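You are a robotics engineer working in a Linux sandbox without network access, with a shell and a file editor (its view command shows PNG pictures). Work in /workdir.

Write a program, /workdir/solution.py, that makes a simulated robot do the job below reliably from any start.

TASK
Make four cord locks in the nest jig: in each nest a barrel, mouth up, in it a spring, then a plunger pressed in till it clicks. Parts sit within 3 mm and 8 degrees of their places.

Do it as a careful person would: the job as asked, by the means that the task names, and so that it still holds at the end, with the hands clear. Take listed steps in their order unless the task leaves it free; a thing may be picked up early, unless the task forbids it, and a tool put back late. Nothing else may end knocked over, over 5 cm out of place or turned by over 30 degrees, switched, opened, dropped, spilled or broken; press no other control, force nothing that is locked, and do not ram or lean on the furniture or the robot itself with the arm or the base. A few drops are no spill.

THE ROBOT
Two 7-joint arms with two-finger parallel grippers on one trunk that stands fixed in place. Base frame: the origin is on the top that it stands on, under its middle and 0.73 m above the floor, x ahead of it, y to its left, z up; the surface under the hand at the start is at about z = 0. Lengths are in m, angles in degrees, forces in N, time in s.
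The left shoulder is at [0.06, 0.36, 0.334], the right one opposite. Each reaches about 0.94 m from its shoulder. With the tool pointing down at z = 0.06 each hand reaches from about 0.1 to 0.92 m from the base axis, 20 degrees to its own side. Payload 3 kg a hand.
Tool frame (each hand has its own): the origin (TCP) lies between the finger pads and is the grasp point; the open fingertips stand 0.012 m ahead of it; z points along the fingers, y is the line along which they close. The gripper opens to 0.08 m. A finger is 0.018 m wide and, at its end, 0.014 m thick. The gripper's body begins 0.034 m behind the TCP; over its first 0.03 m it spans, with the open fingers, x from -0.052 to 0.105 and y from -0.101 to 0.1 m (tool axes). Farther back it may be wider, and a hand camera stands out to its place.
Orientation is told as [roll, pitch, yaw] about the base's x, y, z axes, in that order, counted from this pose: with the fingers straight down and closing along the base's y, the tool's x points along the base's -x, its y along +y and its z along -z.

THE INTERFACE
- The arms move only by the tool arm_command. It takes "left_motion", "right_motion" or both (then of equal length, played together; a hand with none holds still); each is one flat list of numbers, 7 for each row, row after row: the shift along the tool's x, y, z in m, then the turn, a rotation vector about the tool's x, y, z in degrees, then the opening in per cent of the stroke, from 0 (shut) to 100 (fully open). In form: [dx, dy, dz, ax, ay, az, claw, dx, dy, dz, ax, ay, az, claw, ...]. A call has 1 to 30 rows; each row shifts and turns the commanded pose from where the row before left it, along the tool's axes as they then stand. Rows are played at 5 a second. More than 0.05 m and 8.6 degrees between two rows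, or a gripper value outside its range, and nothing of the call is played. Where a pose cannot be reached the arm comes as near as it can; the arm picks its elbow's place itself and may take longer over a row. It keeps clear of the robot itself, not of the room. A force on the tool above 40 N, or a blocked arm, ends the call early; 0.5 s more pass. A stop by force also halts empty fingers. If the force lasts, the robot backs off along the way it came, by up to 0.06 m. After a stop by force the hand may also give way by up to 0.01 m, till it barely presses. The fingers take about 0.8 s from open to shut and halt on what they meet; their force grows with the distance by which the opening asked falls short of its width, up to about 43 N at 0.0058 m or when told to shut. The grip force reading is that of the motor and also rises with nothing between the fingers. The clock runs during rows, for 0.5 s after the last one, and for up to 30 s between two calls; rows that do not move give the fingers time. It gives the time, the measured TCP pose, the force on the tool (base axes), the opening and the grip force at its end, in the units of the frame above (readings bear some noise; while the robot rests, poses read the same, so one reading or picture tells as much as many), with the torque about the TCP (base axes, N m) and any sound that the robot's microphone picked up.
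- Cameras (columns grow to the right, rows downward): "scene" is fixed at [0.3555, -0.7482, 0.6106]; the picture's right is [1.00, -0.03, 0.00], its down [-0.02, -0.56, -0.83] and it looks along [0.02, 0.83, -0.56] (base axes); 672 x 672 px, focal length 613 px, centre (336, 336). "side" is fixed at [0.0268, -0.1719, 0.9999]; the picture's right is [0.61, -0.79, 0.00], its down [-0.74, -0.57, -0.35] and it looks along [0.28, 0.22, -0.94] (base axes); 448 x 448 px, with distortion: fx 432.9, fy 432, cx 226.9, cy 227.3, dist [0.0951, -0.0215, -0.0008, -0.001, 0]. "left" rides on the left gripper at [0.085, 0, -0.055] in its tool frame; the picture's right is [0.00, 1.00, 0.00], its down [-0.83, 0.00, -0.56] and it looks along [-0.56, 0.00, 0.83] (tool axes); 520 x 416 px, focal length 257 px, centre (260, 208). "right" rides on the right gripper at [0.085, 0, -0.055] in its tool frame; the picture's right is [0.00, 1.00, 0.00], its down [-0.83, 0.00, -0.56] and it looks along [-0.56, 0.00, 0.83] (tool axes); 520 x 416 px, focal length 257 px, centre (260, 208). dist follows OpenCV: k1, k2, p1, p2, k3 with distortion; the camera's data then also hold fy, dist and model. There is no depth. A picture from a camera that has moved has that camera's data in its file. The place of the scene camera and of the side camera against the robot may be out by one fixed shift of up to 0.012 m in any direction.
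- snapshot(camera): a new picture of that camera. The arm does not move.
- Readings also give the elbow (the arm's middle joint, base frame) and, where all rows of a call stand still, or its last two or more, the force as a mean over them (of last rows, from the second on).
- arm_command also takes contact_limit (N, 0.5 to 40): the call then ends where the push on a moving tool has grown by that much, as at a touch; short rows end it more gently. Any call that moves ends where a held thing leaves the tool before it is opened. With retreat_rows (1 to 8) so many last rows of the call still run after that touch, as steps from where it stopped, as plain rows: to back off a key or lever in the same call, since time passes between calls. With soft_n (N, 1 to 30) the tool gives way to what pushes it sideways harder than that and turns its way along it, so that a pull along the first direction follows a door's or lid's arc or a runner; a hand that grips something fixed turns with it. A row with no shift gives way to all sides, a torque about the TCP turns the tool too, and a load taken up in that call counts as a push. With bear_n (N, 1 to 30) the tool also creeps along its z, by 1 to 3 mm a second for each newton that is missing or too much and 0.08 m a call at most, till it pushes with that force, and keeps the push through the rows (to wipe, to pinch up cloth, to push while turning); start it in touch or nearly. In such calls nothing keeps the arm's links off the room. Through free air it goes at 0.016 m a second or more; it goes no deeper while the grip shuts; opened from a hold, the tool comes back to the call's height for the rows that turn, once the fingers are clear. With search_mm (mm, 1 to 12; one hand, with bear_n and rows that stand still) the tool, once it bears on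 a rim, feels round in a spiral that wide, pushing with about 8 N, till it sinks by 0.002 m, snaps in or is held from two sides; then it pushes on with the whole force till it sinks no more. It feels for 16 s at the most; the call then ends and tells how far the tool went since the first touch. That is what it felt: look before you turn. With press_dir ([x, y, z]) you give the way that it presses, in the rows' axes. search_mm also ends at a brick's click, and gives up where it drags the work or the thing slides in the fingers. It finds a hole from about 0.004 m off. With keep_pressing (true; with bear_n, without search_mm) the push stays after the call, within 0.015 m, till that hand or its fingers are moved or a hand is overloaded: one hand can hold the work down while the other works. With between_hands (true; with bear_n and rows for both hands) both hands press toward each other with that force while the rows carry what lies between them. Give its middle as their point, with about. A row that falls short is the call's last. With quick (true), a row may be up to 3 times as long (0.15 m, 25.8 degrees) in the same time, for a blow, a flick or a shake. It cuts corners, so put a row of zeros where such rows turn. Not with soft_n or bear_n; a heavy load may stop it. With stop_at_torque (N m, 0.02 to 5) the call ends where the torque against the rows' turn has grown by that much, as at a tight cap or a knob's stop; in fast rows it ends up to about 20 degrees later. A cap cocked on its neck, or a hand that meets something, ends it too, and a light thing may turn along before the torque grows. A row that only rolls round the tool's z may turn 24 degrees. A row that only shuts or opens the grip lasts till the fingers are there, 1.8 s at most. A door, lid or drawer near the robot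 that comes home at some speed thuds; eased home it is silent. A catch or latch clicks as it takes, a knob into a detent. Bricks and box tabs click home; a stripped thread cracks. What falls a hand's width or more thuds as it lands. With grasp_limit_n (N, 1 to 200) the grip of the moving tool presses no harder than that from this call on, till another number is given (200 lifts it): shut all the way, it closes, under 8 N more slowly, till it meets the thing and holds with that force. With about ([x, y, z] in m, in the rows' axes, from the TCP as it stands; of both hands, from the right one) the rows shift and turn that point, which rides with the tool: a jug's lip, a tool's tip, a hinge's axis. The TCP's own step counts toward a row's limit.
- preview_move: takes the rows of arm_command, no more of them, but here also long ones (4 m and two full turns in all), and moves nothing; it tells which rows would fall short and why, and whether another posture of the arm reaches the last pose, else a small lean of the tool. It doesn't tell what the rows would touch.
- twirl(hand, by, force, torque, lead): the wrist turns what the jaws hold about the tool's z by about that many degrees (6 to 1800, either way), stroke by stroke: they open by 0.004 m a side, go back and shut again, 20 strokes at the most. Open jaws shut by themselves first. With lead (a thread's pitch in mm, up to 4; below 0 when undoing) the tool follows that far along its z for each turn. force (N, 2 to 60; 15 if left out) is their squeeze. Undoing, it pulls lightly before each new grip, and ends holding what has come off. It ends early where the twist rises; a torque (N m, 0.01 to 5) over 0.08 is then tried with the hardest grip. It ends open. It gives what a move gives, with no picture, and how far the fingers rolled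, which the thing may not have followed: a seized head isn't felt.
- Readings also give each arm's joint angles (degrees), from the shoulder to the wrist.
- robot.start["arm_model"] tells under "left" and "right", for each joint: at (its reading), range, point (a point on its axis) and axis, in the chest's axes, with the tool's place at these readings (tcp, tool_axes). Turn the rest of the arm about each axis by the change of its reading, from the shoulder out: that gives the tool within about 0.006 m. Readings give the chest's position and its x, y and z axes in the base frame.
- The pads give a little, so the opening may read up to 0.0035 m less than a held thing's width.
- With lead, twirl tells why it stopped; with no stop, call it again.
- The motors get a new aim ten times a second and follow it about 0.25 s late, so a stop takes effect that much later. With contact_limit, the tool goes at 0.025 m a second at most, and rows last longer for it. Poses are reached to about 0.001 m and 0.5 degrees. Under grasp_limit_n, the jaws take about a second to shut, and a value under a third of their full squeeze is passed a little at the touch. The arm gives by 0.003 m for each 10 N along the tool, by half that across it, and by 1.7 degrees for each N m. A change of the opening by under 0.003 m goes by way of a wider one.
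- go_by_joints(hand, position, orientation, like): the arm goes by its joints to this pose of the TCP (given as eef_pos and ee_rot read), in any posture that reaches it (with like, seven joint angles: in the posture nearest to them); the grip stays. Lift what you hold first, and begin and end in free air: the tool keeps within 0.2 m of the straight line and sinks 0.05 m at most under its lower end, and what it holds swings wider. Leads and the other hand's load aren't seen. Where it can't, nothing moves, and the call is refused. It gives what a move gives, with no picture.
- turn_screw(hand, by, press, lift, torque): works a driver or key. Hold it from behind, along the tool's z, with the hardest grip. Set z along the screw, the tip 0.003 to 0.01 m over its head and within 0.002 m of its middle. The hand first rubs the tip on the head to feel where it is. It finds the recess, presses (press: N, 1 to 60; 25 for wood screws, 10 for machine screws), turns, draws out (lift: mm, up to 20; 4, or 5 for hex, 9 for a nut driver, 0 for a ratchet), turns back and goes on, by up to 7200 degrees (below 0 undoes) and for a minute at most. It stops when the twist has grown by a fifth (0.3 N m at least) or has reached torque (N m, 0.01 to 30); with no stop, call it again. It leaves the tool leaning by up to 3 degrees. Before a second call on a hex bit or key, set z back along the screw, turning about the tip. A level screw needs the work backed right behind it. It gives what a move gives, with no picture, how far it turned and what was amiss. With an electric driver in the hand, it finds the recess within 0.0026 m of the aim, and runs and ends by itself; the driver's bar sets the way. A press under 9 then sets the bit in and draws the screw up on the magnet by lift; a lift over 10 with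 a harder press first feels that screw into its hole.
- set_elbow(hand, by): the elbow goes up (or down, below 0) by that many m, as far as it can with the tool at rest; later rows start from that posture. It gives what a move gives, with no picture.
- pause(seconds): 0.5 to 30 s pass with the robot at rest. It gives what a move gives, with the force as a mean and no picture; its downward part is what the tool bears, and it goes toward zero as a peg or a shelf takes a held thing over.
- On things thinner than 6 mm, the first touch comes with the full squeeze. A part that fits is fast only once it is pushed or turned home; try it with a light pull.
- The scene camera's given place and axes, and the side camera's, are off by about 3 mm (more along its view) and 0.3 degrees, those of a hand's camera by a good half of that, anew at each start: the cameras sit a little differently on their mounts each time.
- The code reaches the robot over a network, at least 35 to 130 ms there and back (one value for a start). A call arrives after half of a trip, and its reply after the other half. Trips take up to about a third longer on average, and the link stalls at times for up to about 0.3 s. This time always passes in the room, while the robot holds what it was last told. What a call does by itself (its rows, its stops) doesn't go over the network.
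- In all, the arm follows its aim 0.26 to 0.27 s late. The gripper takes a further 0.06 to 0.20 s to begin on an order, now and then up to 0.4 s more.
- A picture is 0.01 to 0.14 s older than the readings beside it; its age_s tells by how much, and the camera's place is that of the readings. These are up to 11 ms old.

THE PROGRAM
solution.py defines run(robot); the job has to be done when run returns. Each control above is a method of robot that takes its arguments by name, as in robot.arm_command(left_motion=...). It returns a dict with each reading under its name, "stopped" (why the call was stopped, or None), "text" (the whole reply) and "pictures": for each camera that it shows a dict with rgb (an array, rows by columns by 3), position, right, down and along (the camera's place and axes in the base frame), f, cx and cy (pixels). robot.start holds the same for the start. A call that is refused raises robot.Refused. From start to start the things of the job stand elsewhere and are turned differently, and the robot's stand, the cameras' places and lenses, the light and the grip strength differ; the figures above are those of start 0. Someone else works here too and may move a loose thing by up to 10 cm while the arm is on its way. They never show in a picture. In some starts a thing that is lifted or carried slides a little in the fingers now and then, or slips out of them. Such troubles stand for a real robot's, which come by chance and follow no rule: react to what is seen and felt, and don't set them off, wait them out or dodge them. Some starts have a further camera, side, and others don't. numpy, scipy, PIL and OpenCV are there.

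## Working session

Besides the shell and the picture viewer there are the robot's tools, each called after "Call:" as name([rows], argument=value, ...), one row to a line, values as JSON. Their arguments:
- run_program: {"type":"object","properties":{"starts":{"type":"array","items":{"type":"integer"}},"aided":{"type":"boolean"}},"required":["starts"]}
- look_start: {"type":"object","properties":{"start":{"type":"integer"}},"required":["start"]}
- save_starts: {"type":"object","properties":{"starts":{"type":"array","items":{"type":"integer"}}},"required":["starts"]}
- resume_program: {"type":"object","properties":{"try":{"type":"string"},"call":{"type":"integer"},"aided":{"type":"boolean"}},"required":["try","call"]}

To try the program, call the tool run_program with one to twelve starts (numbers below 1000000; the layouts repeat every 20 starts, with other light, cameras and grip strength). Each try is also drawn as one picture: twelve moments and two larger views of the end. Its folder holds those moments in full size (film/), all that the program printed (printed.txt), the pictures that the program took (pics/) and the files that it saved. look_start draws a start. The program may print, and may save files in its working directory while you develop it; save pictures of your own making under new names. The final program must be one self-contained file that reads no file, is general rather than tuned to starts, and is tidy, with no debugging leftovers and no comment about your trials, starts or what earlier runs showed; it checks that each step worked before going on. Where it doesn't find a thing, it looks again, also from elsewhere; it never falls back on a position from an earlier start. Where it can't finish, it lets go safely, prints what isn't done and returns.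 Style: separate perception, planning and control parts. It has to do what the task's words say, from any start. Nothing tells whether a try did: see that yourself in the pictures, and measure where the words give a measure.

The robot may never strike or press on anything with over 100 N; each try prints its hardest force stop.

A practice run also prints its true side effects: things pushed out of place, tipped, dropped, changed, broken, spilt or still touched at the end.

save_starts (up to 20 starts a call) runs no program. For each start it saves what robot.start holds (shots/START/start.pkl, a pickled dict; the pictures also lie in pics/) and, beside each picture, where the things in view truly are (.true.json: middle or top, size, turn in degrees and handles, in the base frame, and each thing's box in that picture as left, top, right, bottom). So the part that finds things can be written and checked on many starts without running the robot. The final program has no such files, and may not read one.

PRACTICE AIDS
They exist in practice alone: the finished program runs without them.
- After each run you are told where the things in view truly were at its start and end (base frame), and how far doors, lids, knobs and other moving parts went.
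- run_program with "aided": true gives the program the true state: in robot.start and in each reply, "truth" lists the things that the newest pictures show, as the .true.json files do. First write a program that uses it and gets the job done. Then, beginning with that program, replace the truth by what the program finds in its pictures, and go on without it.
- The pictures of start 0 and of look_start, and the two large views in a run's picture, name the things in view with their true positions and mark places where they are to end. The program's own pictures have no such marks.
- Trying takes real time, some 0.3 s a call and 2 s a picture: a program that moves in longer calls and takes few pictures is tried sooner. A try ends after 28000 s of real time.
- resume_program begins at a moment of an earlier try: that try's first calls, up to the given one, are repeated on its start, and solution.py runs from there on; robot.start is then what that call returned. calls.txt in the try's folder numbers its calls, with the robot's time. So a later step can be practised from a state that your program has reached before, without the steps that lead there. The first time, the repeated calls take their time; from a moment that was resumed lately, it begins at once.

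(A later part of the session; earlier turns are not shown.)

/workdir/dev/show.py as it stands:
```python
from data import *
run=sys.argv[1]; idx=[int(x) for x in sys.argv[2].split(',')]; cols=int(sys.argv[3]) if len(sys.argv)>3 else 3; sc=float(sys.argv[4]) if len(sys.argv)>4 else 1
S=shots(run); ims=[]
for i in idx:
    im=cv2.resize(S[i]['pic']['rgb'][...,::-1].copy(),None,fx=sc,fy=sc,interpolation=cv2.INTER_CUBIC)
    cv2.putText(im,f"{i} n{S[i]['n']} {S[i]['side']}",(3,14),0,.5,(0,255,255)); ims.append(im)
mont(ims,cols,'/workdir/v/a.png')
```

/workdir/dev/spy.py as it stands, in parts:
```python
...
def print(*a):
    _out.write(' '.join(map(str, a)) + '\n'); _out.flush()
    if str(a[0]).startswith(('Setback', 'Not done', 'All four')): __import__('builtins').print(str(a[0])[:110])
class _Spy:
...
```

Call:
run_program(starts=[102,104,105,109,111,114,117,118], aided=true)

```text
start 102: the program ran to its end; ended at 1072 s after 594 calls; force stops 0; side effects: none; picture: runs/013_start102/film.png
truly, at the start (base frame, m): big ball barrel middle [0.405, -0.028, 0.012], turned -136.0 degrees; big ball barrel middle [0.176, 0.15, 0.012], turned 128.0 degrees; short steel spring middle [0.22, -0.236, 0.003], turned 152.0 degrees; big ball barrel middle [0.235, 0.052, 0.012], turned -145.0 degrees; big ball barrel middle [0.412, 0.101, 0.012], turned -135.0 degrees; short steel spring middle [0.254, -0.068, 0.003], turned -120.0 degrees; big plunger middle [0.407, 0.042, 0.01], turned 105.0 degrees; big plunger middle [0.555, -0.163, 0.01], turned 9.0 degrees; big plunger middle [0.168, -0.126, 0.01], turned -172.0 degrees; big plunger middle [0.424, -0.241, 0.01], turned 48.0 degrees; set of cord locks leaflet middle [0.547, 0.102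, 0.133], turned -89.0 degrees; spacer sleeve middle [0.375, -0.29, 0.038], turned 90.0 degrees; spacer sleeve middle [0.375, -0.35, 0.038], turned 90.0 degrees; palm press leaflet middle [0.554, -0.49, 0.133], turned -90.0 degrees; black thumb nut middle [0.315, -0.345, 0.008], turned 90.0 degrees; black thumb nut middle [0.27, -0.29, 0.008], turned 90.0 degrees
truly, at the end (base frame, m): big ball barrel middle [0.305, 0.072, 0.02], turned -77.0 degrees; big ball barrel middle [0.305, 0.117, 0.02], turned 97.0 degrees; big ball barrel middle [0.305, -0.017, 0.02], turned -145.0 degrees; big ball barrel middle [0.306, 0.027, 0.02], turned -62.0 degrees; big plunger middle [0.305, -0.017, 0.033], turned 60.0 degrees; big plunger middle [0.305, 0.117, 0.033], turned 100.0 degrees; big plunger middle [0.306, 0.027, 0.033], turned -127.0 degrees; big plunger middle [0.305, 0.072, 0.033], turned 108.0 degrees; palm press leaflet middle [0.553, -0.494, 0.133], turned -90.0 degrees; steel ram middle [0.38, -0.705, 0.057], turned 90.0 degrees; spacer sleeve middle [0.375, -0.35, 0.038], turned 90.0 degrees; green press bridge middle [0.315, -0.63, 0.012], turned 0.0 degrees; ram holder middle [0.38, -0.705, 0.019], turned -90.0 degrees; spacer sleeve middle [0.375, -0.29, 0.038], turned 90.0 degrees; black thumb nut middle [0.315, -0.345, 0.008], turned 90.0 degrees; brass nest die middle [0.255, -0.355, 0.01], turned 90.0 degrees
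truly, parts that move: short steel spring coils slides from 0 (shut) to 7 (open) mm: 0 at the start, 0 to 0.5 on the way, 0.3 at the end
Setback: the fingers did not close on the plunger.
Setback: there is no clear way.
Setback: the hand touched something on its way.
All four cord locks are made.

start 104: the program ran to its end; ended at 1320 s after 837 calls; force stops 0; side effects: none; picture: runs/013_start104/film.png
truly, at the start (base frame, m): big ball barrel middle [0.239, 0.103, 0.016], turned 159.0 degrees; short steel spring middle [0.266, -0.358, 0.003], turned -177.0 degrees; big ball barrel middle [0.43, 0.128, 0.012], turned -91.0 degrees; short steel spring middle [0.321, -0.036, 0.003], turned -152.0 degrees; big ball barrel middle [0.086, 0.046, 0.012], turned -16.0 degrees; short steel spring middle [0.149, -0.279, 0.003], turned 152.0 degrees; big ball barrel middle [0.062, 0.125, 0.012], turned -25.0 degrees; short steel spring middle [0.358, -0.005, 0.003], turned 113.0 degrees; big plunger middle [0.126, -0.154, 0.01], turned 59.0 degrees; big plunger middle [0.192, -0.049, 0.01], turned -63.0 degrees; big plunger middle [0.303, -0.106, 0.01], turned -82.0 degrees; big plunger middle [0.098, -0.087, 0.01], turned -168.0 degrees; set of cord locks leaflet middle [0.501, -0.12, 0.133], turned -86.0 degrees; palm press leaflet middle [0.504, -0.59, 0.133], turned -90.0 degrees; spacer sleeve middle [0.325, -0.39, 0.038], turned 90.0 degrees; spacer sleeve middle [0.325, -0.45, 0.038], turned 90.0 degrees
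truly, at the end (base frame, m): big ball barrel middle [0.255, -0.072, 0.02], turned 159.0 degrees; big ball barrel middle [0.255, -0.117, 0.02], turned 14.0 degrees; short steel spring middle [0.149, -0.279, 0.003], turned 152.0 degrees; big ball barrel middle [0.255, -0.028, 0.02], turned 22.0 degrees; big plunger middle [0.126, -0.154, 0.01], turned 59.0 degrees; big plunger middle [0.192, -0.049, 0.01], turned -63.0 degrees; big plunger middle [0.303, -0.106, 0.01], turned -82.0 degrees; big plunger middle [0.098, -0.087, 0.01], turned -168.0 degrees; palm press leaflet middle [0.504, -0.59, 0.133], turned -90.0 degrees; spacer sleeve middle [0.325, -0.45, 0.038], turned 90.0 degrees; spacer sleeve middle [0.325, -0.39, 0.038], turned 90.0 degrees; black thumb nut middle [0.265, -0.445, 0.008], turned 90.0 degrees; funnel and spout holder middle [0.285, 0.64, 0.009], turned -90.0 degrees; yellow inlet funnel middle [0.285, 0.71, 0.031], turned 90.0 degrees; brass nest die middle [0.205, -0.455, 0.01], turned 90.0 degrees; steel ram middle [0.33, -0.805, 0.057], turned 90.0 degrees
truly, parts that move: short steel spring coils slides from 0 (shut) to 7 (open) mm: 0 at the start, 0 to 0.9 on the way, 0 at the end
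Setback: a pose was out of reach.
Setback: a pose was out of reach.
Setback: a pose was out of reach.
Setback: a pose was out of reach.
Setback: a pose was out of reach.
Setback: a pose was out of reach.
Setback: a pose was out of reach.
Setback: a pose was out of reach.
Setback: a pose was out of reach.
Setback: a pose was out of reach.
Setback: a pose was out of reach.
Setback: a pose was out of reach.
Setback: a pose was out of reach.
Setback: a pose was out of reach.
Setback: a pose was out of reach.
Setback: a pose was out of reach.
Setback: a pose was out of reach.
Setback: a pose was out of reach.
Setback: a pose was out of reach.
Setback: a pose was out of reach.
Setback: a pose was out of reach.
Setback: a pose was out of reach.
Setback: a pose was out of reach.
Setback: a pose was out of reach.
Setback: a pose was out of reach.
Setback: a pose was out of reach.
Setback: a pose was out of reach.
Setback: a pose was out of reach.
Setback: a pose was out of reach.
Setback: a pose was out of reach.
Setback: a pose was out of reach.
Setback: a pose was out of reach.
Setback: a pose was out of reach.
Setback: a pose was out of reach.
Setback: a pose was out of reach.
Setback: a pose was out of reach.
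Setback: a pose was out of reach.
Setback: a pose was out of reach.
Setback: a pose was out of reach.
Setback: a pose was out of reach.
Setback: a pose was out of reach.
Setback: a pose was out of reach.
Setback: a pose was out of reach.
Setback: a pose was out of reach.
Setback: a pose was out of reach.
Setback: a pose was out of reach.
Setback: a pose was out of reach.
Setback: a pose was out of reach.
Setback: a pose was out of reach.
Setback: a pose was out of reach.
Setback: a pose was out of reach.
Setback: a pose was out of reach.
Setback: a pose was out of reach.
Not done: nest 1 has no plunger; nest 2 has no plunger; nest 3 has no plunger; nest 4 has no spring.

start 105: the program ran to its end; ended at 610 s after 430 calls; force stops 0; side effects: none; picture: runs/013_start105/film.png
truly, at the start (base frame, m): big ball barrel middle [0.152, -0.024, 0.012], turned 50.0 degrees; big ball barrel middle [0.195, 0.097, 0.012], turned 114.0 degrees; big ball barrel middle [0.34, 0.342, 0.012], turned 49.0 degrees; short steel spring middle [0.397, 0.065, 0.003], turned -176.0 degrees; big ball barrel middle [0.365, 0.025, 0.012], turned -179.0 degrees; big plunger middle [0.376, 0.116, 0.01], turned -1.0 degrees; big plunger middle [0.206, 0.036, 0.01], turned 118.0 degrees; big plunger middle [0.349, 0.068, 0.01], turned 45.0 degrees; big plunger middle [0.229, 0.103, 0.01], turned 97.0 degrees; set of cord locks leaflet middle [0.593, 0.063, 0.133], turned -80.0 degrees; palm press leaflet middle [0.554, -0.49, 0.133], turned -90.0 degrees; spacer sleeve middle [0.375, -0.29, 0.038], turned 90.0 degrees; spacer sleeve middle [0.375, -0.35, 0.038], turned 90.0 degrees; red barrel tray middle [0.315, 0.245, 0.006], turned -90.0 degrees; short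 steel spring coils middle [0.397, 0.065, 0.01], slid to 0.0 (shut 0.0, open 0.007); short steel spring coils middle [0.374, -0.079, 0.01], slid to 0.0 (shut 0.0, open 0.007)
truly, at the end (base frame, m): big ball barrel middle [0.306, 0.118, 0.02], turned -7.0 degrees; big ball barrel middle [0.305, 0.027, 0.02], turned 40.0 degrees; big ball barrel middle [0.304, 0.073, 0.02], turned -58.0 degrees; big ball barrel middle [0.305, -0.017, 0.02], turned -166.0 degrees; big plunger middle [0.305, -0.017, 0.033], turned -61.0 degrees; big plunger middle [0.305, 0.027, 0.033], turned 164.0 degrees; big plunger middle [0.306, 0.118, 0.033], turned 1.0 degrees; big plunger middle [0.304, 0.073, 0.033], turned 93.0 degrees; palm press leaflet middle [0.554, -0.49, 0.133], turned -90.0 degrees; steel ram middle [0.38, -0.705, 0.057], turned 90.0 degrees; spacer sleeve middle [0.375, -0.35, 0.038], turned 90.0 degrees; green press bridge middle [0.315, -0.63, 0.012], turned 0.0 degrees; ram holder middle [0.38, -0.705, 0.019], turned -90.0 degrees; spacer sleeve middle [0.375, -0.29, 0.038], turned 90.0 degrees; black thumb nut middle [0.315, -0.345, 0.008], turned 90.0 degrees; brass nest die middle [0.255, -0.355, 0.01], turned 90.0 degrees
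truly, parts that move: short steel spring coils slides from 0 (shut) to 7 (open) mm: 0 at the start, 0 to 0.5 on the way, 0.3 at the end
All four cord locks are made.

start 109: the program ran to its end; ended at 1994 s after 1177 calls; force stops 0; side effects: none; picture: runs/013_start109/film.png
truly, at the start (base frame, m): big ball barrel middle [0.073, 0.16, 0.012], turned 63.0 degrees; big ball barrel middle [0.364, 0.054, 0.012], turned -106.0 degrees; big ball barrel middle [0.309, 0.305, 0.012], turned 31.0 degrees; big ball barrel middle [0.152, 0.044, 0.012], turned -71.0 degrees; short steel spring middle [0.373, -0.102, 0.003], turned -147.0 degrees; big plunger middle [0.323, -0.009, 0.01], turned 29.0 degrees; big plunger middle [0.185, -0.037, 0.01], turned -58.0 degrees; big plunger middle [0.113, -0.124, 0.01], turned 40.0 degrees; big plunger middle [0.268, -0.295, 0.01], turned -96.0 degrees; set of cord locks leaflet middle [0.533, -0.011, 0.133], turned -88.0 degrees; short steel spring coils middle [0.373, -0.102, 0.01], slid to 0.0 (shut 0.0, open 0.007); spring and plunger holder middle [0.28, -0.195, 0.006], turned -90.0 degrees; short steel spring coils middle [0.194, 0.032, 0.01], slid to 0.0 (shut 0.0, open 0.007); spacer sleeve middle [0.325, -0.34, 0.038], turned 90.0 degrees; red barrel tray middle [0.265, 0.195, 0.006], turned -90.0 degrees; short steel spring coils middle [0.139, -0.005, 0.01], slid to 0.0 (shut 0.0, open 0.007)
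truly, at the end (base frame, m): big ball barrel middle [0.255, 0.068, 0.02], turned 150.0 degrees; big ball barrel middle [0.255, -0.067, 0.02], turned -107.0 degrees; big ball barrel middle [0.255, 0.022, 0.02], turned 16.0 degrees; big ball barrel middle [0.255, -0.022, 0.02], turned -41.0 degrees; big plunger middle [0.323, -0.009, 0.01], turned 29.0 degrees; big plunger middle [0.185, -0.037, 0.01], turned -58.0 degrees; big plunger middle [0.113, -0.124, 0.01], turned 40.0 degrees; big plunger middle [0.268, -0.295, 0.01], turned -96.0 degrees; palm press leaflet middle [0.516, -0.534, 0.133], turned -93.0 degrees; spacer sleeve middle [0.325, -0.4, 0.038], turned 90.0 degrees; spacer sleeve middle [0.325, -0.34, 0.038], turned 90.0 degrees; steel ram middle [0.33, -0.755, 0.057], turned 90.0 degrees; funnel and spout holder middle [0.285, 0.69, 0.009], turned -90.0 degrees; green press bridge middle [0.265, -0.68, 0.012], turned 0.0 degrees; ram holder middle [0.33, -0.755, 0.019], turned -90.0 degrees; yellow inlet funnel middle [0.285, 0.76, 0.031], turned 90.0 degrees
truly, parts that move: short steel spring coils slides from 0 (shut) to 7 (open) mm: 0 at the start, 0 to 0 on the way, 0 at the end
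Setback: the nest does not look as it was left.
Setback: the spring is no longer where it was.
Setback: the spring cannot be looked at from near.
Setback: the spring cannot be looked at from near.
Setback: the spring cannot be looked at from near.
Setback: the spring cannot be looked at from near.
Setback: the spring cannot be looked at from near.
Setback: the spring cannot be looked at from near.
Setback: the spring cannot be looked at from near.
Setback: the spring cannot be looked at from near.
Setback: the spring cannot be looked at from near.
Setback: the spring cannot be looked at from near.
Setback: no way was found to take the spring.
Setback: the spring is no longer where it was.
Setback: the spring is not where it was seen.
Setback: there is no clear way.
Setback: there is no clear way.
Setback: the spring is no longer where it was.
Setback: the spring is no longer where it was.
Setback: the spring cannot be looked at from near.
Setback: the spring cannot be looked at from near.
Setback: the spring is not where it was seen.
Setback: the spring cannot be looked at from near.
Setback: the spring is no longer where it was.
Setback: the spring is no longer where it was.
Not done: nest 1 has no plunger; nest 2 has no plunger; nest 3 has no plunger; nest 4 has no spring.

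start 111: the program ran to its end; ended at 666 s after 466 calls; force stops 0; side effects: none; picture: runs/013_start111/film.png
truly, at the start (base frame, m): big ball barrel middle [0.24, -0.06, 0.012], turned 9.0 degrees; big ball barrel middle [0.149, -0.063, 0.012], turned 143.0 degrees; big ball barrel middle [0.214, 0.006, 0.012], turned 11.0 degrees; big ball barrel middle [0.235, 0.217, 0.016], turned -115.0 degrees; big plunger middle [0.197, -0.207, 0.01], turned 177.0 degrees; big plunger middle [0.399, 0.086, 0.01], turned -20.0 degrees; big plunger middle [0.396, -0.016, 0.01], turned -54.0 degrees; big plunger middle [0.156, -0.24, 0.01], turned -148.0 degrees; set of cord locks leaflet middle [0.562, 0.011, 0.133], turned -96.0 degrees; spacer sleeve middle [0.375, -0.34, 0.038], turned 90.0 degrees; red barrel tray middle [0.221, 0.214, 0.006], turned -75.0 degrees; spring and plunger holder middle [0.33, -0.195, 0.006], turned -90.0 degrees; spacer sleeve middle [0.375, -0.4, 0.038], turned 90.0 degrees
truly, at the end (base frame, m): big ball barrel middle [0.305, -0.068, 0.02], turned 5.0 degrees; big ball barrel middle [0.306, 0.022, 0.02], turned -95.0 degrees; big ball barrel middle [0.305, -0.022, 0.02], turned -68.0 degrees; big ball barrel middle [0.305, 0.067, 0.02], turned -162.0 degrees; big plunger middle [0.306, 0.022, 0.033], turned 148.0 degrees; big plunger middle [0.305, -0.022, 0.033], turned 40.0 degrees; big plunger middle [0.305, -0.068, 0.033], turned -85.0 degrees; big plunger middle [0.305, 0.067, 0.033], turned 92.0 degrees; palm press leaflet middle [0.554, -0.54, 0.133], turned -90.0 degrees; spacer sleeve middle [0.375, -0.4, 0.038], turned 90.0 degrees; spacer sleeve middle [0.375, -0.34, 0.038], turned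 90.0 degrees; steel ram middle [0.38, -0.755, 0.057], turned 90.0 degrees; black thumb nut middle [0.315, -0.395, 0.008], turned 90.0 degrees; funnel and spout holder middle [0.335, 0.69, 0.009], turned -90.0 degrees; green press bridge middle [0.315, -0.68, 0.012], turned 0.0 degrees; brass nest die middle [0.255, -0.405, 0.01], turned 90.0 degrees
truly, parts that move: short steel spring coils slides from 0 (shut) to 7 (open) mm: 0 at the start, 0 to 0.5 on the way, 0.3 at the end
Setback: the spring did not go in.
All four cord locks are made.

start 114: the program ran to its end; ended at 669 s after 470 calls; force stops 0; side effects: none; picture: runs/013_start114/film.png
truly, at the start (base frame, m): big ball barrel middle [0.37, 0.024, 0.012], turned 57.0 degrees; big ball barrel middle [0.279, 0.134, 0.016], turned -56.0 degrees; short steel spring middle [0.087, 0.05, 0.003], turned 69.0 degrees; big ball barrel middle [0.194, -0.122, 0.012], turned 18.0 degrees; short steel spring middle [0.185, 0.01, 0.003], turned 58.0 degrees; big ball barrel middle [0.342, -0.073, 0.012], turned 140.0 degrees; short steel spring middle [0.322, 0.067, 0.003], turned -26.0 degrees; big plunger middle [0.275, -0.343, 0.01], turned -64.0 degrees; big plunger middle [0.365, -0.152, 0.01], turned -64.0 degrees; big plunger middle [0.06, -0.072, 0.01], turned -10.0 degrees; big plunger middle [0.416, -0.231, 0.01], turned -166.0 degrees; set of cord locks leaflet middle [0.517, -0.1, 0.133], turned -86.0 degrees; spacer sleeve middle [0.325, -0.39, 0.038], turned 90.0 degrees; short steel spring coils middle [0.322, 0.067, 0.01], slid to 0.0 (shut 0.0, open 0.007); spacer sleeve middle [0.325, -0.45, 0.038], turned 90.0 degrees; red barrel tray middle [0.272, 0.172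, 0.006], turned -120.0 degrees
truly, at the end (base frame, m): big ball barrel middle [0.255, -0.026, 0.02], turned -3.0 degrees; big ball barrel middle [0.255, 0.018, 0.02], turned -40.0 degrees; big ball barrel middle [0.255, -0.072, 0.02], turned 76.0 degrees; big ball barrel middle [0.255, -0.117, 0.02], turned 125.0 degrees; big plunger middle [0.255, -0.026, 0.033], turned 40.0 degrees; big plunger middle [0.255, -0.117, 0.033], turned -109.0 degrees; big plunger middle [0.255, 0.018, 0.033], turned 49.0 degrees; big plunger middle [0.255, -0.072, 0.033], turned -150.0 degrees; palm press leaflet middle [0.504, -0.59, 0.133], turned -90.0 degrees; spacer sleeve middle [0.325, -0.45, 0.038], turned 90.0 degrees; spacer sleeve middle [0.325, -0.39, 0.038], turned 90.0 degrees; black thumb nut middle [0.265, -0.445, 0.008], turned 90.0 degrees; funnel and spout holder middle [0.285, 0.64, 0.009], turned -90.0 degrees; yellow inlet funnel middle [0.285, 0.71, 0.031], turned 90.0 degrees; brass nest die middle [0.205, -0.455, 0.01], turned 90.0 degrees; steel ram middle [0.33, -0.805, 0.057], turned 90.0 degrees
truly, parts that move: short steel spring coils slides from 0 (shut) to 7 (open) mm: 0 at the start, 0 to 0.5 on the way, 0.3 at the end
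Setback: the plunger has slid in the fingers.
All four cord locks are made.

start 117: the program ran to its end; ended at 779 s after 512 calls; force stops 0; side effects: none; picture: runs/013_start117/film.png
truly, at the start (base frame, m): big ball barrel middle [0.353, 0.224, 0.012], turned 160.0 degrees; short steel spring middle [0.15, -0.177, 0.003], turned -136.0 degrees; big ball barrel middle [0.074, -0.068, 0.012], turned 19.0 degrees; short steel spring middle [0.335, -0.426, 0.003], turned -27.0 degrees; big ball barrel middle [0.141, -0.101, 0.012], turned 46.0 degrees; short steel spring middle [0.352, -0.212, 0.003], turned 4.0 degrees; big ball barrel middle [0.205, -0.114, 0.012], turned 38.0 degrees; big plunger middle [0.24, 0.013, 0.01], turned -47.0 degrees; big plunger middle [0.492, -0.323, 0.01], turned -125.0 degrees; big plunger middle [0.309, -0.031, 0.019], turned -60.0 degrees; big plunger middle [0.383, -0.393, 0.01], turned 108.0 degrees; set of cord locks leaflet middle [0.557, -0.067, 0.133], turned -97.0 degrees; spacer sleeve middle [0.375, -0.44, 0.038], turned 90.0 degrees; spacer sleeve middle [0.375, -0.5, 0.038], turned 90.0 degrees; short steel spring coils middle [0.335, -0.426, 0.01], slid to 0.0 (shut 0.0, open 0.007); black thumb nut middle [0.315, -0.495, 0.008], turned 90.0 degrees
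truly, at the end (base frame, m): big ball barrel middle [0.305, -0.122, 0.02], turned 30.0 degrees; big ball barrel middle [0.305, -0.078, 0.02], turned 80.0 degrees; big ball barrel middle [0.305, -0.032, 0.02], turned 46.0 degrees; big ball barrel middle [0.305, -0.168, 0.02], turned 22.0 degrees; big plunger middle [0.305, -0.168, 0.033], turned -47.0 degrees; big plunger middle [0.492, -0.323, 0.01], turned -125.0 degrees; big plunger middle [0.459, 0.289, 0.01], turned 43.0 degrees; big plunger middle [0.383, -0.393, 0.01], turned 108.0 degrees; spacer sleeve middle [0.375, -0.44, 0.038], turned 90.0 degrees; spring and plunger holder middle [0.33, -0.295, 0.006], turned -90.0 degrees; spacer sleeve middle [0.375, -0.5, 0.038], turned 90.0 degrees; black thumb nut middle [0.315, -0.495, 0.008], turned 90.0 degrees; black thumb nut middle [0.27, -0.44, 0.008], turned 90.0 degrees; set of cord locks leaflet middle [0.557, -0.067, 0.133], turned -97.0 degrees; brass nest die middle [0.255, -0.505, 0.01], turned 90.0 degrees; palm press leaflet middle [0.554, -0.64, 0.133], turned -90.0 degrees
truly, parts that move: short steel spring coils slides from 0 (shut) to 7 (open) mm: 0 at the start, 0 to 0.5 on the way, 0.3 at the end
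Setback: the barrel does not sit in its place.
Setback: a move was refused (it found no way there; nothing moved).
Setback: the spring has slid in the fingers.
Setback: the nest does not look as it was left.
Setback: there is no clear way.
Setback: there is no clear way.
Setback: there is no clear way.
Setback: there is no clear way.
Setback: there is no clear way.
Setback: there is no clear way.
Setback: there is no clear way.
Setback: there is no clear way.
Setback: there is no clear way.
Setback: there is no clear way.
Setback: there is no clear way.
Setback: there is no clear way.
Setback: there is no clear way.
Setback: there is no clear way.
Setback: there is no clear way.
Setback: there is no clear way.
Setback: there is no clear way.
Setback: there is no clear way.
Setback: there is no clear way.
Setback: there is no clear way.
Setback: there is no clear way.
Setback: there is no clear way.
Setback: there is no clear way.
Setback: there is no clear way.
Setback: there is no clear way.
Setback: there is no clear way.
Setback: there is no clear way.
Setback: there is no clear way.
Setback: there is no clear way.
Setback: there is no clear way.
Setback: there is no clear way.
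Setback: there is no clear way.
Setback: there is no clear way.
Setback: there is no clear way.
Setback: there is no clear way.
Setback: there is no clear way.
Setback: there is no clear way.
Setback: the plunger cannot be looked at from near.
Setback: there is no clear way.
Setback: there is no clear way.
Setback: there is no clear way.
Setback: there is no clear way.
Setback: there is no clear way.
Setback: the plunger cannot be looked at from near.
Setback: there is no clear way.
Setback: there is no clear way.
Setback: there is no clear way.
Not done: nest 2 has no plunger; nest 3 has no plunger; nest 4 has no plunger.

start 118: the program ran to its end; ended at 1386 s after 885 calls; force stops 1, the hardest at 40 N; side effects: none; picture: runs/013_start118/film.png
truly, at the start (base frame, m): big ball barrel middle [0.153, -0.018, 0.012], turned -4.0 degrees; short steel spring middle [0.234, -0.009, 0.003], turned 112.0 degrees; big ball barrel middle [0.085, -0.006, 0.012], turned 57.0 degrees; big ball barrel middle [0.399, -0.011, 0.012], turned 124.0 degrees; short steel spring middle [0.441, 0.101, 0.003], turned -102.0 degrees; big ball barrel middle [0.206, -0.062, 0.012], turned -142.0 degrees; short steel spring middle [0.433, -0.375, 0.003], turned -14.0 degrees; big plunger middle [0.223, -0.089, 0.009], turned 167.0 degrees; big plunger middle [0.417, -0.175, 0.01], turned 74.0 degrees; big plunger middle [0.384, -0.069, 0.01], turned -151.0 degrees; big plunger middle [0.204, -0.347, 0.01], turned 141.0 degrees; palm press leaflet middle [0.554, -0.59, 0.133], turned -90.0 degrees; set of cord locks leaflet middle [0.581, -0.101, 0.133], turned -97.0 degrees; spacer sleeve middle [0.375, -0.45, 0.038], turned 90.0 degrees; spacer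 sleeve middle [0.375, -0.39, 0.038], turned 90.0 degrees; short steel spring coils middle [0.433, -0.375, 0.01], slid to 0.0 (shut 0.0, open 0.007)
truly, at the end (base frame, m): big ball barrel middle [0.305, -0.027, 0.02], turned 36.0 degrees; big ball barrel middle [0.305, 0.017, 0.02], turned 117.0 degrees; big ball barrel middle [0.305, -0.117, 0.02], turned 107.0 degrees; short steel spring middle [0.304, -0.028, 0.014], turned -50.0 degrees; big ball barrel middle [0.305, -0.073, 0.02], turned -140.0 degrees; big plunger middle [0.305, 0.017, 0.033], turned 151.0 degrees; big plunger middle [0.305, -0.027, 0.033], turned 119.0 degrees; big plunger middle [0.305, -0.073, 0.033], turned -122.0 degrees; big plunger middle [0.305, -0.117, 0.033], turned 171.0 degrees; palm press leaflet middle [0.554, -0.59, 0.133], turned -90.0 degrees; spacer sleeve middle [0.375, -0.45, 0.038], turned 90.0 degrees; spacer sleeve middle [0.375, -0.39, 0.038], turned 90.0 degrees; black thumb nut middle [0.315, -0.445, 0.008], turned 90.0 degrees; brass nest die middle [0.255, -0.455, 0.01], turned 90.0 degrees; black thumb nut middle [0.27, -0.39, 0.008], turned 90.0 degrees; steel ram middle [0.38, -0.805, 0.057], turned 90.0 degrees
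truly, parts that move: short steel spring coils slides from 0 (shut) to 7 (open) mm: 0 at the start, 0 to 0.5 on the way, 0.3 at the end
Setback: the barrel has slid in the fingers.
Setback: a move was refused (it found no way there; nothing moved).
Setback: the plunger slipped out of the fingers.
Setback: a move ended early (stopped (left hand): the held thing left the tool; the commanded pose is now the 
Setback: a plunger is missing.
Setback: a move ended early (stopped (right hand): the force on the tool passed its limit at 40 N (the reading
Setback: the plunger is not where it was seen.
Setback: the plunger has slid in the fingers.
Setback: the plunger slipped out of the fingers.
All four cord locks are made.
```

```bash
cd /workdir && python - <<'E'
p='/workdir/dev/spy.py'; s=open(p).read()
s=s.replace("startswith(('Setback', 'Not done', 'All four'))","startswith(('Not done', 'All four'))")
open(p,'w').write(s)
E
cat > dev/ctx.sh <<'E'
#!/bin/bash
# ctx.sh run pattern nth before after
f=/workdir/runs/$1/out.txt; n=$(grep -n "$2" $f | sed -n ${3:-1}p | cut -d: -f1); sed -n "$((n-${4:-8})),$((n+${5:-0}))p" $f | sed "s/{'contact_limit': \([0-9]*\)}/T\1/; s/{'grasp_limit_n': \([0-9]*\)}/G\1/; s/, / /g; s/  */ /g" | cut -c1-${6:-170}
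E
chmod +x dev/ctx.sh; dev/ctx.sh 013_start102 Setback 1 16; echo; dev/ctx.sh 013_start102 Setback 3 16;  echo; tail -48 runs/013_start102/out.txt | grep -v "^   " | cut -c1-150; echo; dev/ctx.sh 013_start104 Setback 1 14 6 260
```

```text
 . 334 t519 r J [-2 0 2 0 -1 0 1] -> [580.3 -183.4 128.3] [0.3 -0.1 140.0] F [-1.0 0.8 0.6] w 24.0 
 . 335 shot 107 right
identify 2 plunger [0.5554 -0.1635 0.0095] [0.0 0.0 1.0] tilt 0 q 1.47
plan ('right' 'lean' -10 0.0 'put' [0.0 -10.0 -105.0] [0.305 0.118 0.024] 3 2.8)
 . 336 t543 r 1 x [0. 0. 0.] -> [580.4 -183.6 128.3] [-0.2 -0.2 139.9] F [0.2 -0.9 0.4] w 25.2 
 . 337 t544 r J [-2 0 2 0 -1 -1 1] -> [556.0 -165.2 91.9] [-0.1 -9.9 119.7] F [0.0 0.1 0.4] w 25.2 
 . 338 shot 108 right
relocate 1 [0.1 0.8 0. ] 1.64
 . 339 t546 r 4 x [ 6.9 0. 39. ] T5 -> [556.6 -164.6 52.4] [-0.1 -9.9 119.9] F [1.1 -0.5 1.3] w 25.2 
 . 340 shot 109 right
relocate 1 [1.6 4.5 0. ] -0.91
relocate 3 [0. 0.4 0. ] 1.52
 . 341 t548 r 3 x [ 4.7 -0.2 28.6] T5 -> [556.7 -163.6 23.3] [-0.1 -9.9 119.9] F [-0.6 -0.3 0.1] w 25.2 
 . 342 t549 r 1 x [0.6 0.8 0.6] -> [556.0 -165.0 21.8] [-0.1 -9.8 119.9] F [-0.6 -1.3 0.0] w 25.2 
 . 343 t551 r 1 x [0. 0. 0.] G30 -> [556.0 -165.0 21.8] [-0.1 -9.9 119.9] F [0.7 0.8 -0.5] w 0.2 
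 . 344 t552 r 1 x [0. 0. 0.] -> [556.0 -165.0 22.1] [-0.1 -9.9 119.9] F [0.8 -0.5 0.3] w 26.1 
Setback: the fingers did not close on the plunger.

 . 418 t710 r J [ 1 0 -1 0 0 0 0] -> [421.2 -520.0 359.2] [0.2 0.1 -0.1] F [0.7 -1.0 0.3] w 40.2 
Setback: there is no clear way.
 . 419 t721 r J [ 0 0 0 0 0 0 -1] -> [357.1 -192.2 359.8] [0.1 0.0 0.2] F [0.6 -0.2 0.8] w 40.2 
 . 420 t725 r J [0 0 0 0 0 0 0] -> [630.1 -151.4 128.8] [0.0 0.0 140.0] F [-0.8 -1.0 0.0] w 40.2 
 . 421 shot 138 right
 . 422 t730 r J [-1 0 1 0 0 0 0] -> [599.5 -162.0 128.8] [0.2 -0.2 80.1] F [0.9 0.5 -0.8] w 40.2 
 . 423 shot 139 right
identify 2 plunger [0.605 -0.1293 0.0095] [0.0 0.0 1.0] tilt 0 q 1.69
plan ('right' 'lean' 28 0.0 'put' [0.0 28.0 15.0] [0.18 0.12 0.0] None 3.6)
 . 424 t761 r 1 x [0. 0. 0.] -> [599.6 -162.0 128.7] [0.2 -0.1 80.2] F [-0.9 0.5 -1.1] w 26.0 
 . 425 t763 r J [-2 0 2 0 0 0 0] -> [599.4 -162.3 350.1] [0.0 0.1 79.8] F [-0.1 0.0 -0.8] w 26.0 
 . 426 t766 r J [ 1 0 -1 0 0 0 0] -> [600.3 -154.0 350.1] [12.0 5.1 2.2] F [0.3 0.2 0.3] w 26.0 
 . 427 t768 r J [ 1 0 -1 0 0 0 0] -> [606.2 -133.9 170.1] [-0.1 27.9 -75.0] F [-0.4 0.6 -0.4] w 26.0 
 . 428 shot 140 right
relocate 1 [-0.4 -0.8 0. ] 1.29
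 . 429 t773 r 12 x [-55.6 0. 104.6] T5 -> [606.6 -133.6 73.5] [0.2 28.1 -74.9] F [0.2 0.0 -0.5] w 26.0 ["stopped in row 11 (right hand): the force on the tool changed by 
Setback: the hand touched something on its way.

relocate 1 [0.1 0.3 0. ] 1.77
relocate 1 [0.  0.9 0. ] 1.58
relocate 3 [0.  0.1 0. ] 1.79
HELD plunger [0.00052, -0.0, 0.01368] [0.0, -0.0035, -1.0]
sag plunger 0.5
RELEASE
LOCKS [3, 3, 3, 3]
All four cord locks are made.
real 1159 cpu 335

LOCKS [2 2 1 1]
 . 228 t326 l J [-1 0 1 0 -3 0 3] -> [153.4 -251.2 91.9] [0.0 -19.7 -99.8] F [-0.5 0.6 -0.7] w 17.6 
 . 229 shot 74 left
 . 230 t329 l J [-3 0 3 0 -2 -1 1] -> [256.1 -157.6 116.5] [0.1 -15.3 -129.2] F [-0.1 -0.1 0.1] w 17.6 
 . 231 t330 l J [-3 0 3 0 -1 0 1] -> [284.5 -228.0 160.1] [-0.2 -20.1 -159.8] F [0.8 0.3 -0.2] w 17.6 
 . 232 shot 75 left
identify 2 spring [0.1495 -0.2777 0.007] [0.0 0.0 1.0] tilt 0 q 0.63
plan ('left' 'lean' -24 0.0 'put' [0.0 -24.0 150.0] [0.255 -0.027 0.011] 2 5.5)
 . 233 t335 l 1 x [0. 0. 0.] -> [284.3 -228.2 160.4] [-0.1 -20.1 -159.7] F [-0.4 0.0 -0.4] w 17.6 
 . 234 t337 l J [0 0 0 0 0 0 0] -> [258.4 -156.1 113.5] [1.2 -17.7 -132.1] F [-0.7 0.1 0.8] w 17.6 
 . 235 t339 l J [ 0 0 0 0 -2 0 1] -> [157.0 -247.0 92.2] [0.0 -23.9 -105.0] F [-0.6 -0.6 0.4] w 17.6 
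 . 236 shot 76 left
relocate 1 [0.1 0.4 0. ] 0.64
 . 237 t341 l 5 x [ 2.5 -0. 49. ] T5 -> [154.0 -259.1 58.5] [-0.2 -24.0 -105.0] F [0.3 -0.4 0.2] w 17.6 ["left hand out of reach approached as far as the arm can: row 4 (row 4: the arm would meet the robot's body; short by 0.004 m and 0.0 degrees)"]
Setback: a pose was out of reach.
 . 238 t342 l 3 x [ -1.8 -0. -35.8] -> [157.3 -245.7 92.0] [0.4 -23.9 -105.1] F [0.7 0.5 0.0] w 17.6 
 . 239 t347 l J [-1 1 1 0 -2 1 1] -> [286.7 -218.1 100.4] [-0.1 19.9 80.0] F [0.4 -0.4 -0.1] w 17.6 
 . 240 t349 l J [-1 1 1 0 -2 1 1] -> [268.3 -332.9 92.0] [0.0 19.8 80.1] F [0.8 0.1 -0.8] w 17.6 
 . 241 shot 77 left
 . 242 t350 l J [0 0 0 0 0 0 1] -> [269.3 -333.0 130.2] [-0.1 19.9 80.1] F [0.2 0.5 0.1] w 17.6 
 . 243 t356 l J [-1 0 2 0 -2 0 1] -> [288.6 -356.0 91.6] [0.1 20.2 0.0] F [-1.1 0.3 -0.4] w 17.6 
```

```bash
cd /workdir && grep "stopped in row" runs/013_*/out.txt | grep -v "contact_limit': 8" | sed "s/, / /g" | cut -c13-330 | head -20; echo; grep -A1 "^relocate 1" runs/013_*/out.txt | grep -B1 -h "relocate [2-5]" | grep "relocate 1" | sed 's/.*relocate 1//' | python -c "
import sys,re,numpy as np
A=np.array([[float(x) for x in re.findall(r'-?\d+\.?\d*',l)] for l in sys.stdin]); d=np.hypot(A[:,0],A[:,1]); print(len(A),np.percentile(d,[50,90,95]),A[(d>1.5)|(A[:,3]<.4)].tolist())"; grep "^plan\|out of reach, " runs/013_start104/out.txt | sed "s/, / /g" | cut -c1-130 | sed -n 7,24p; cd dev; python show.py 013_start102 138,140 2 1.2
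```

```text
rt102/out.txt:   . 179 t280 r 1 x [ 0.  0. 11.] {'contact_limit': 3} -> [304.9 -18.5 43.3] [0.0 0.0 -134.9] F [0.1 0.5 0.8] w 9.1 ["stopped in row 1 (right hand): the force on the tool changed by as much as was asked; the commanded pose now lies on the row's line as far along as t"]
rt102/out.txt:   . 278 t426 l 1 x [ 0.   0.  12.9] {'contact_limit': 3} -> [305.2 -16.5 47.3] [0.0 0.0 -44.8] F [0.3 -0.2 0.1] w 16.3 ['heard: snap' "stopped in row 1 (left hand): the force on the tool changed by as much as was asked; the commanded pose now lies on the row's line as far along as th"]
rt102/out.txt:   . 429 t773 r 12 x [-55.6   0.  104.6] {'contact_limit': 5} -> [606.6 -133.6 73.5] [0.2 28.1 -74.9] F [0.2 0.0 -0.5] w 26.0 ["stopped in row 11 (right hand): the force on the tool changed by as much as was asked; the commanded pose now lies on the row's line as far along as "]
rt102/out.txt:   . 562 t1014 r 2 x [2.3 0.  5.2] {'contact_limit': 3} -> [187.7 124.3 20.4] [0.2 -24.0 -149.9] F [-0.7 -0.1 -0.4] w 16.4 ["stopped in row 2 (right hand): the force on the tool changed by as much as was asked; the commanded pose now lies on the row's line as far along as t"]
rt105/out.txt:   . 350 t507 l 1 x [ 0.   0.  12.7] {'contact_limit': 3} -> [304.6 -16.4 47.9] [-0.1 0.1 -44.7] F [0.1 -0.4 0.0] w 16.2 ["stopped in row 1 (left hand): the force on the tool changed by as much as was asked; the commanded pose now lies on the row's line as far along as th"]
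rt109/out.txt:   . 139 t204 r 1 x [ 0.   0.  11.7] {'contact_limit': 3} -> [254.6 22.5 29.4] [-0.1 -0.2 -105.1] F [0.2 0.2 -0.3] w 25.2 ["stopped in row 1 (right hand): the force on the tool changed by as much as was asked; the commanded pose now lies on the row's line as far along as t"]
rt109/out.txt:   . 212 t311 r 30 x [ 0.  0. 92.] {'contact_limit': 3} -> [254.0 -21.2 43.2] [0.1 -0.1 135.2] F [0.1 -0.4 0.4] w 9.3 ["stopped in row 18 (right hand): the force on the tool changed by as much as was asked; the commanded pose now lies on the row's line as far along as "]
rt111/out.txt:   . 232 t318 r 1 x [-2.2  0.   8.3] {'contact_limit': 3} -> [304.0 19.5 49.1] [0.0 15.1 -105.1] F [-0.3 -0.3 1.2] w 9.7 ["stopped in row 1 (right hand): the force on the tool changed by as much as was asked; the commanded pose now lies on the row's line as far along as t"]
rt111/out.txt:   . 239 t327 r 3 x [-1.6  0.   5.8] {'contact_limit': 3} -> [388.9 309.9 18.6] [0.1 14.9 -105.0] F [0.7 0.0 1.4] w 9.7 ["stopped in row 3 (right hand): the force on the tool changed by as much as was asked; the commanded pose now lies on the row's line as far along as t"]
rt111/out.txt:   . 371 t525 r 1 x [ 0.   0.  12.7] {'contact_limit': 3} -> [304.8 -67.8 47.4] [0.1 0.0 -45.1] F [-1.4 2.1 0.0] w 16.4 ['heard: snap' "stopped in row 1 (right hand): the force on the tool changed by as much as was asked; the commanded pose now lies on the row's line as far along as t"]
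rt114/out.txt:   . 294 t405 l 1 x [ 0.   0.  12.4] {'contact_limit': 3} -> [255.6 -117.5 47.3] [0.1 -0.1 -44.8] F [0.3 -0.1 2.5] w 16.8 ["stopped in row 1 (left hand): the force on the tool changed by as much as was asked; the commanded pose now lies on the row's line as far along as th"]
rt114/out.txt:   . 355 t499 l 2 x [3.1 0.  5.1] {'contact_limit': 3} -> [456.7 262.1 19.2] [0.2 -30.9 -165.1] F [0.7 -0.2 0.4] w 16.4 ["stopped in row 2 (left hand): the force on the tool changed by as much as was asked; the commanded pose now lies on the row's line as far along as th"]
rt114/out.txt:   . 458 t655 l 1 x [-7.3  0.   9.3] {'contact_limit': 3} -> [255.8 18.7 48.1] [-0.1 37.9 29.9] F [-0.3 1.0 2.3] w 16.2 ["stopped in row 1 (left hand): the force on the tool changed by as much as was asked; the commanded pose now lies on the row's line as far along as th"]
rt117/out.txt:   . 92 t153 l 2 x [-2.1  0.   5.1] {'contact_limit': 3} -> [461.8 287.8 24.7] [0.0 22.6 -30.1] F [0.0 0.0 -0.3] w 16.2 ["stopped in row 2 (left hand): the force on the tool changed by as much as was asked; the commanded pose now lies on the row's line as far along as th"]
rt117/out.txt:   . 114 t183 l 1 x [ 0.   0.  12.1] {'contact_limit': 3} -> [305.1 -168.4 31.3] [0.2 -0.1 -179.9] F [-0.3 0.0 0.3] w 25.4 ["stopped in row 1 (left hand): the force on the tool changed by as much as was asked; the commanded pose now lies on the row's line as far along as th"]
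rt117/out.txt:   . 136 t212 l 1 x [ 0.   0.  11.9] {'contact_limit': 3} -> [305.3 -124.0 32.5] [-0.1 0.0 105.2] F [-0.4 0.3 1.6] w 24.7 ["stopped in row 1 (left hand): the force on the tool changed by as much as was asked; the commanded pose now lies on the row's line as far along as th"]
rt117/out.txt:   . 275 t437 r 30 x [23.8 -0.  88.9] {'contact_limit': 3} -> [403.8 -147.8 19.3] [0.2 -14.8 -15.2] F [-1.0 0.2 1.5] w 9.1 ["stopped in row 25 (right hand): the force on the tool changed by as much as was asked; the commanded pose now lies on the row's line as far along as "]
rt117/out.txt:   . 502 t772 l 1 x [ 0.   0.  12.5] {'contact_limit': 3} -> [306.5 -170.1 47.9] [-0.1 0.2 120.0] F [-0.4 -0.4 1.2] w 16.5 ["stopped in row 1 (left hand): the force on the tool changed by as much as was asked; the commanded pose now lies on the row's line as far along as th"]
rt118/out.txt:   . 820 t1292 r 1 x [ 0.   0.  12.7] {'contact_limit': 3} -> [304.5 -27.4 46.9] [-0.1 0.2 59.8] F [-1.2 -0.5 -0.6] w 16.4 ['heard: snap' 'stops so far: 1 the hardest at 40 N' "stopped in row 1 (right hand): the force on the tool changed by as much as was asked; the commanded pose now lies on the row's 
rt118/out.txt:   . 867 t1365 l 1 x [ 5.1  0.  11.5] {'contact_limit': 3} -> [306.1 17.0 48.2] [0.2 -24.1 -150.0] F [0.6 0.0 1.9] w 16.3 ['stops so far: 1 the hardest at 40 N' "stopped in row 1 (left hand): the force on the tool changed by as much as was asked; the commanded pose now lies on the row's line as far alon

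89 [0.4472136  1.04482194 1.60312195] [[1.6, 4.5, 0.0, -0.91], [0.1, -1.6, 0.0, 1.52], [-1.6, -0.1, 0.0, 1.64], [1.0, 3.1, 0.0, 1.56], [0.7, 1.8, 0.0, 1.46], [-0.4, 0.0, 0.0, 0.27], [-0.9, -0.3, 0.0, 0.18], [-2.1, 0.3, 0.0, 1.66], [0.5, 0.3, 0.0, 0.38]]
plan ('left' 'lean' -24 0.0 'put' [0.0 -24.0 150.0] [0.255 -0.027 0.011] 2 5.5)
   . 237 t341 l 5 x [ 2.5 -0.  49. ] {'contact_limit': 5} -> [154.0 -259.1 58.5] [-0.2 -24.0 -105.0] F [0.3 -0.4 0.2] w 17.6 ["lef
plan ('left' 'lean' 15 0.0 'put' [0.0 15.0 -90.0] [0.255 -0.027 0.011] 2 5.9)
plan ('left' 'lean' -24 0.0 'put' [0.0 -24.0 135.0] [0.255 0.018 0.011] 3 5.5)
   . 273 t407 l 5 x [ 2.5 -0.  49. ] {'contact_limit': 5} -> [154.0 -259.0 58.2] [0.0 -23.8 -105.0] F [-0.1 0.1 0.0] w 17.6 ["left
plan ('left' 'lean' -24 0.0 'put' [0.0 -24.0 135.0] [0.255 0.018 0.011] 3 5.5)
   . 284 t426 l 5 x [ 2.5 -0.  49. ] {'contact_limit': 5} -> [154.2 -259.0 58.3] [0.1 -23.7 -105.0] F [0.0 -0.9 0.9] w 17.6 ["left
plan ('left' 'lean' -24 0.0 'put' [0.0 -24.0 135.0] [0.255 0.018 0.011] 3 5.5)
   . 295 t444 l 5 x [ 2.5 -0.  49. ] {'contact_limit': 5} -> [153.8 -259.2 58.3] [0.0 -23.7 -105.0] F [-0.7 0.5 0.2] w 17.6 ["left
plan ('left' 'lean' -24 0.0 'put' [0.0 -24.0 135.0] [0.255 0.018 0.011] 3 5.5)
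   . 306 t462 l 5 x [ 2.5 -0.  49. ] {'contact_limit': 5} -> [154.0 -258.9 61.8] [0.3 -24.0 -105.2] F [1.1 0.6 -0.3] w 17.6 ["left
plan ('left' 'lean' -24 0.0 'put' [0.0 -24.0 135.0] [0.255 0.018 0.011] 3 5.5)
   . 317 t481 l 5 x [ 2.5 -0.  49. ] {'contact_limit': 5} -> [154.0 -258.5 57.2] [-0.1 -24.1 -105.0] F [0.9 0.7 -0.4] w 17.6 ["lef
plan ('left' 'lean' -24 0.0 'put' [0.0 -24.0 135.0] [0.255 0.018 0.011] 3 5.5)
   . 328 t499 l 5 x [ 2.5 -0.  49. ] {'contact_limit': 5} -> [154.0 -259.0 58.2] [0.0 -24.0 -105.2] F [0.0 0.3 -0.4] w 17.6 ["left
plan ('left' 'lean' -24 0.0 'put' [0.0 -24.0 135.0] [0.255 0.018 0.011] 3 5.5)
   . 339 t517 l 5 x [ 2.5 -0.  49. ] {'contact_limit': 5} -> [153.2 -258.5 60.2] [0.1 -24.1 -105.2] F [0.5 -0.6 0.8] w 17.6 ["left
plan ('left' 'lean' -24 0.0 'put' [0.0 -24.0 135.0] [0.255 0.018 0.011] 3 5.5)
```

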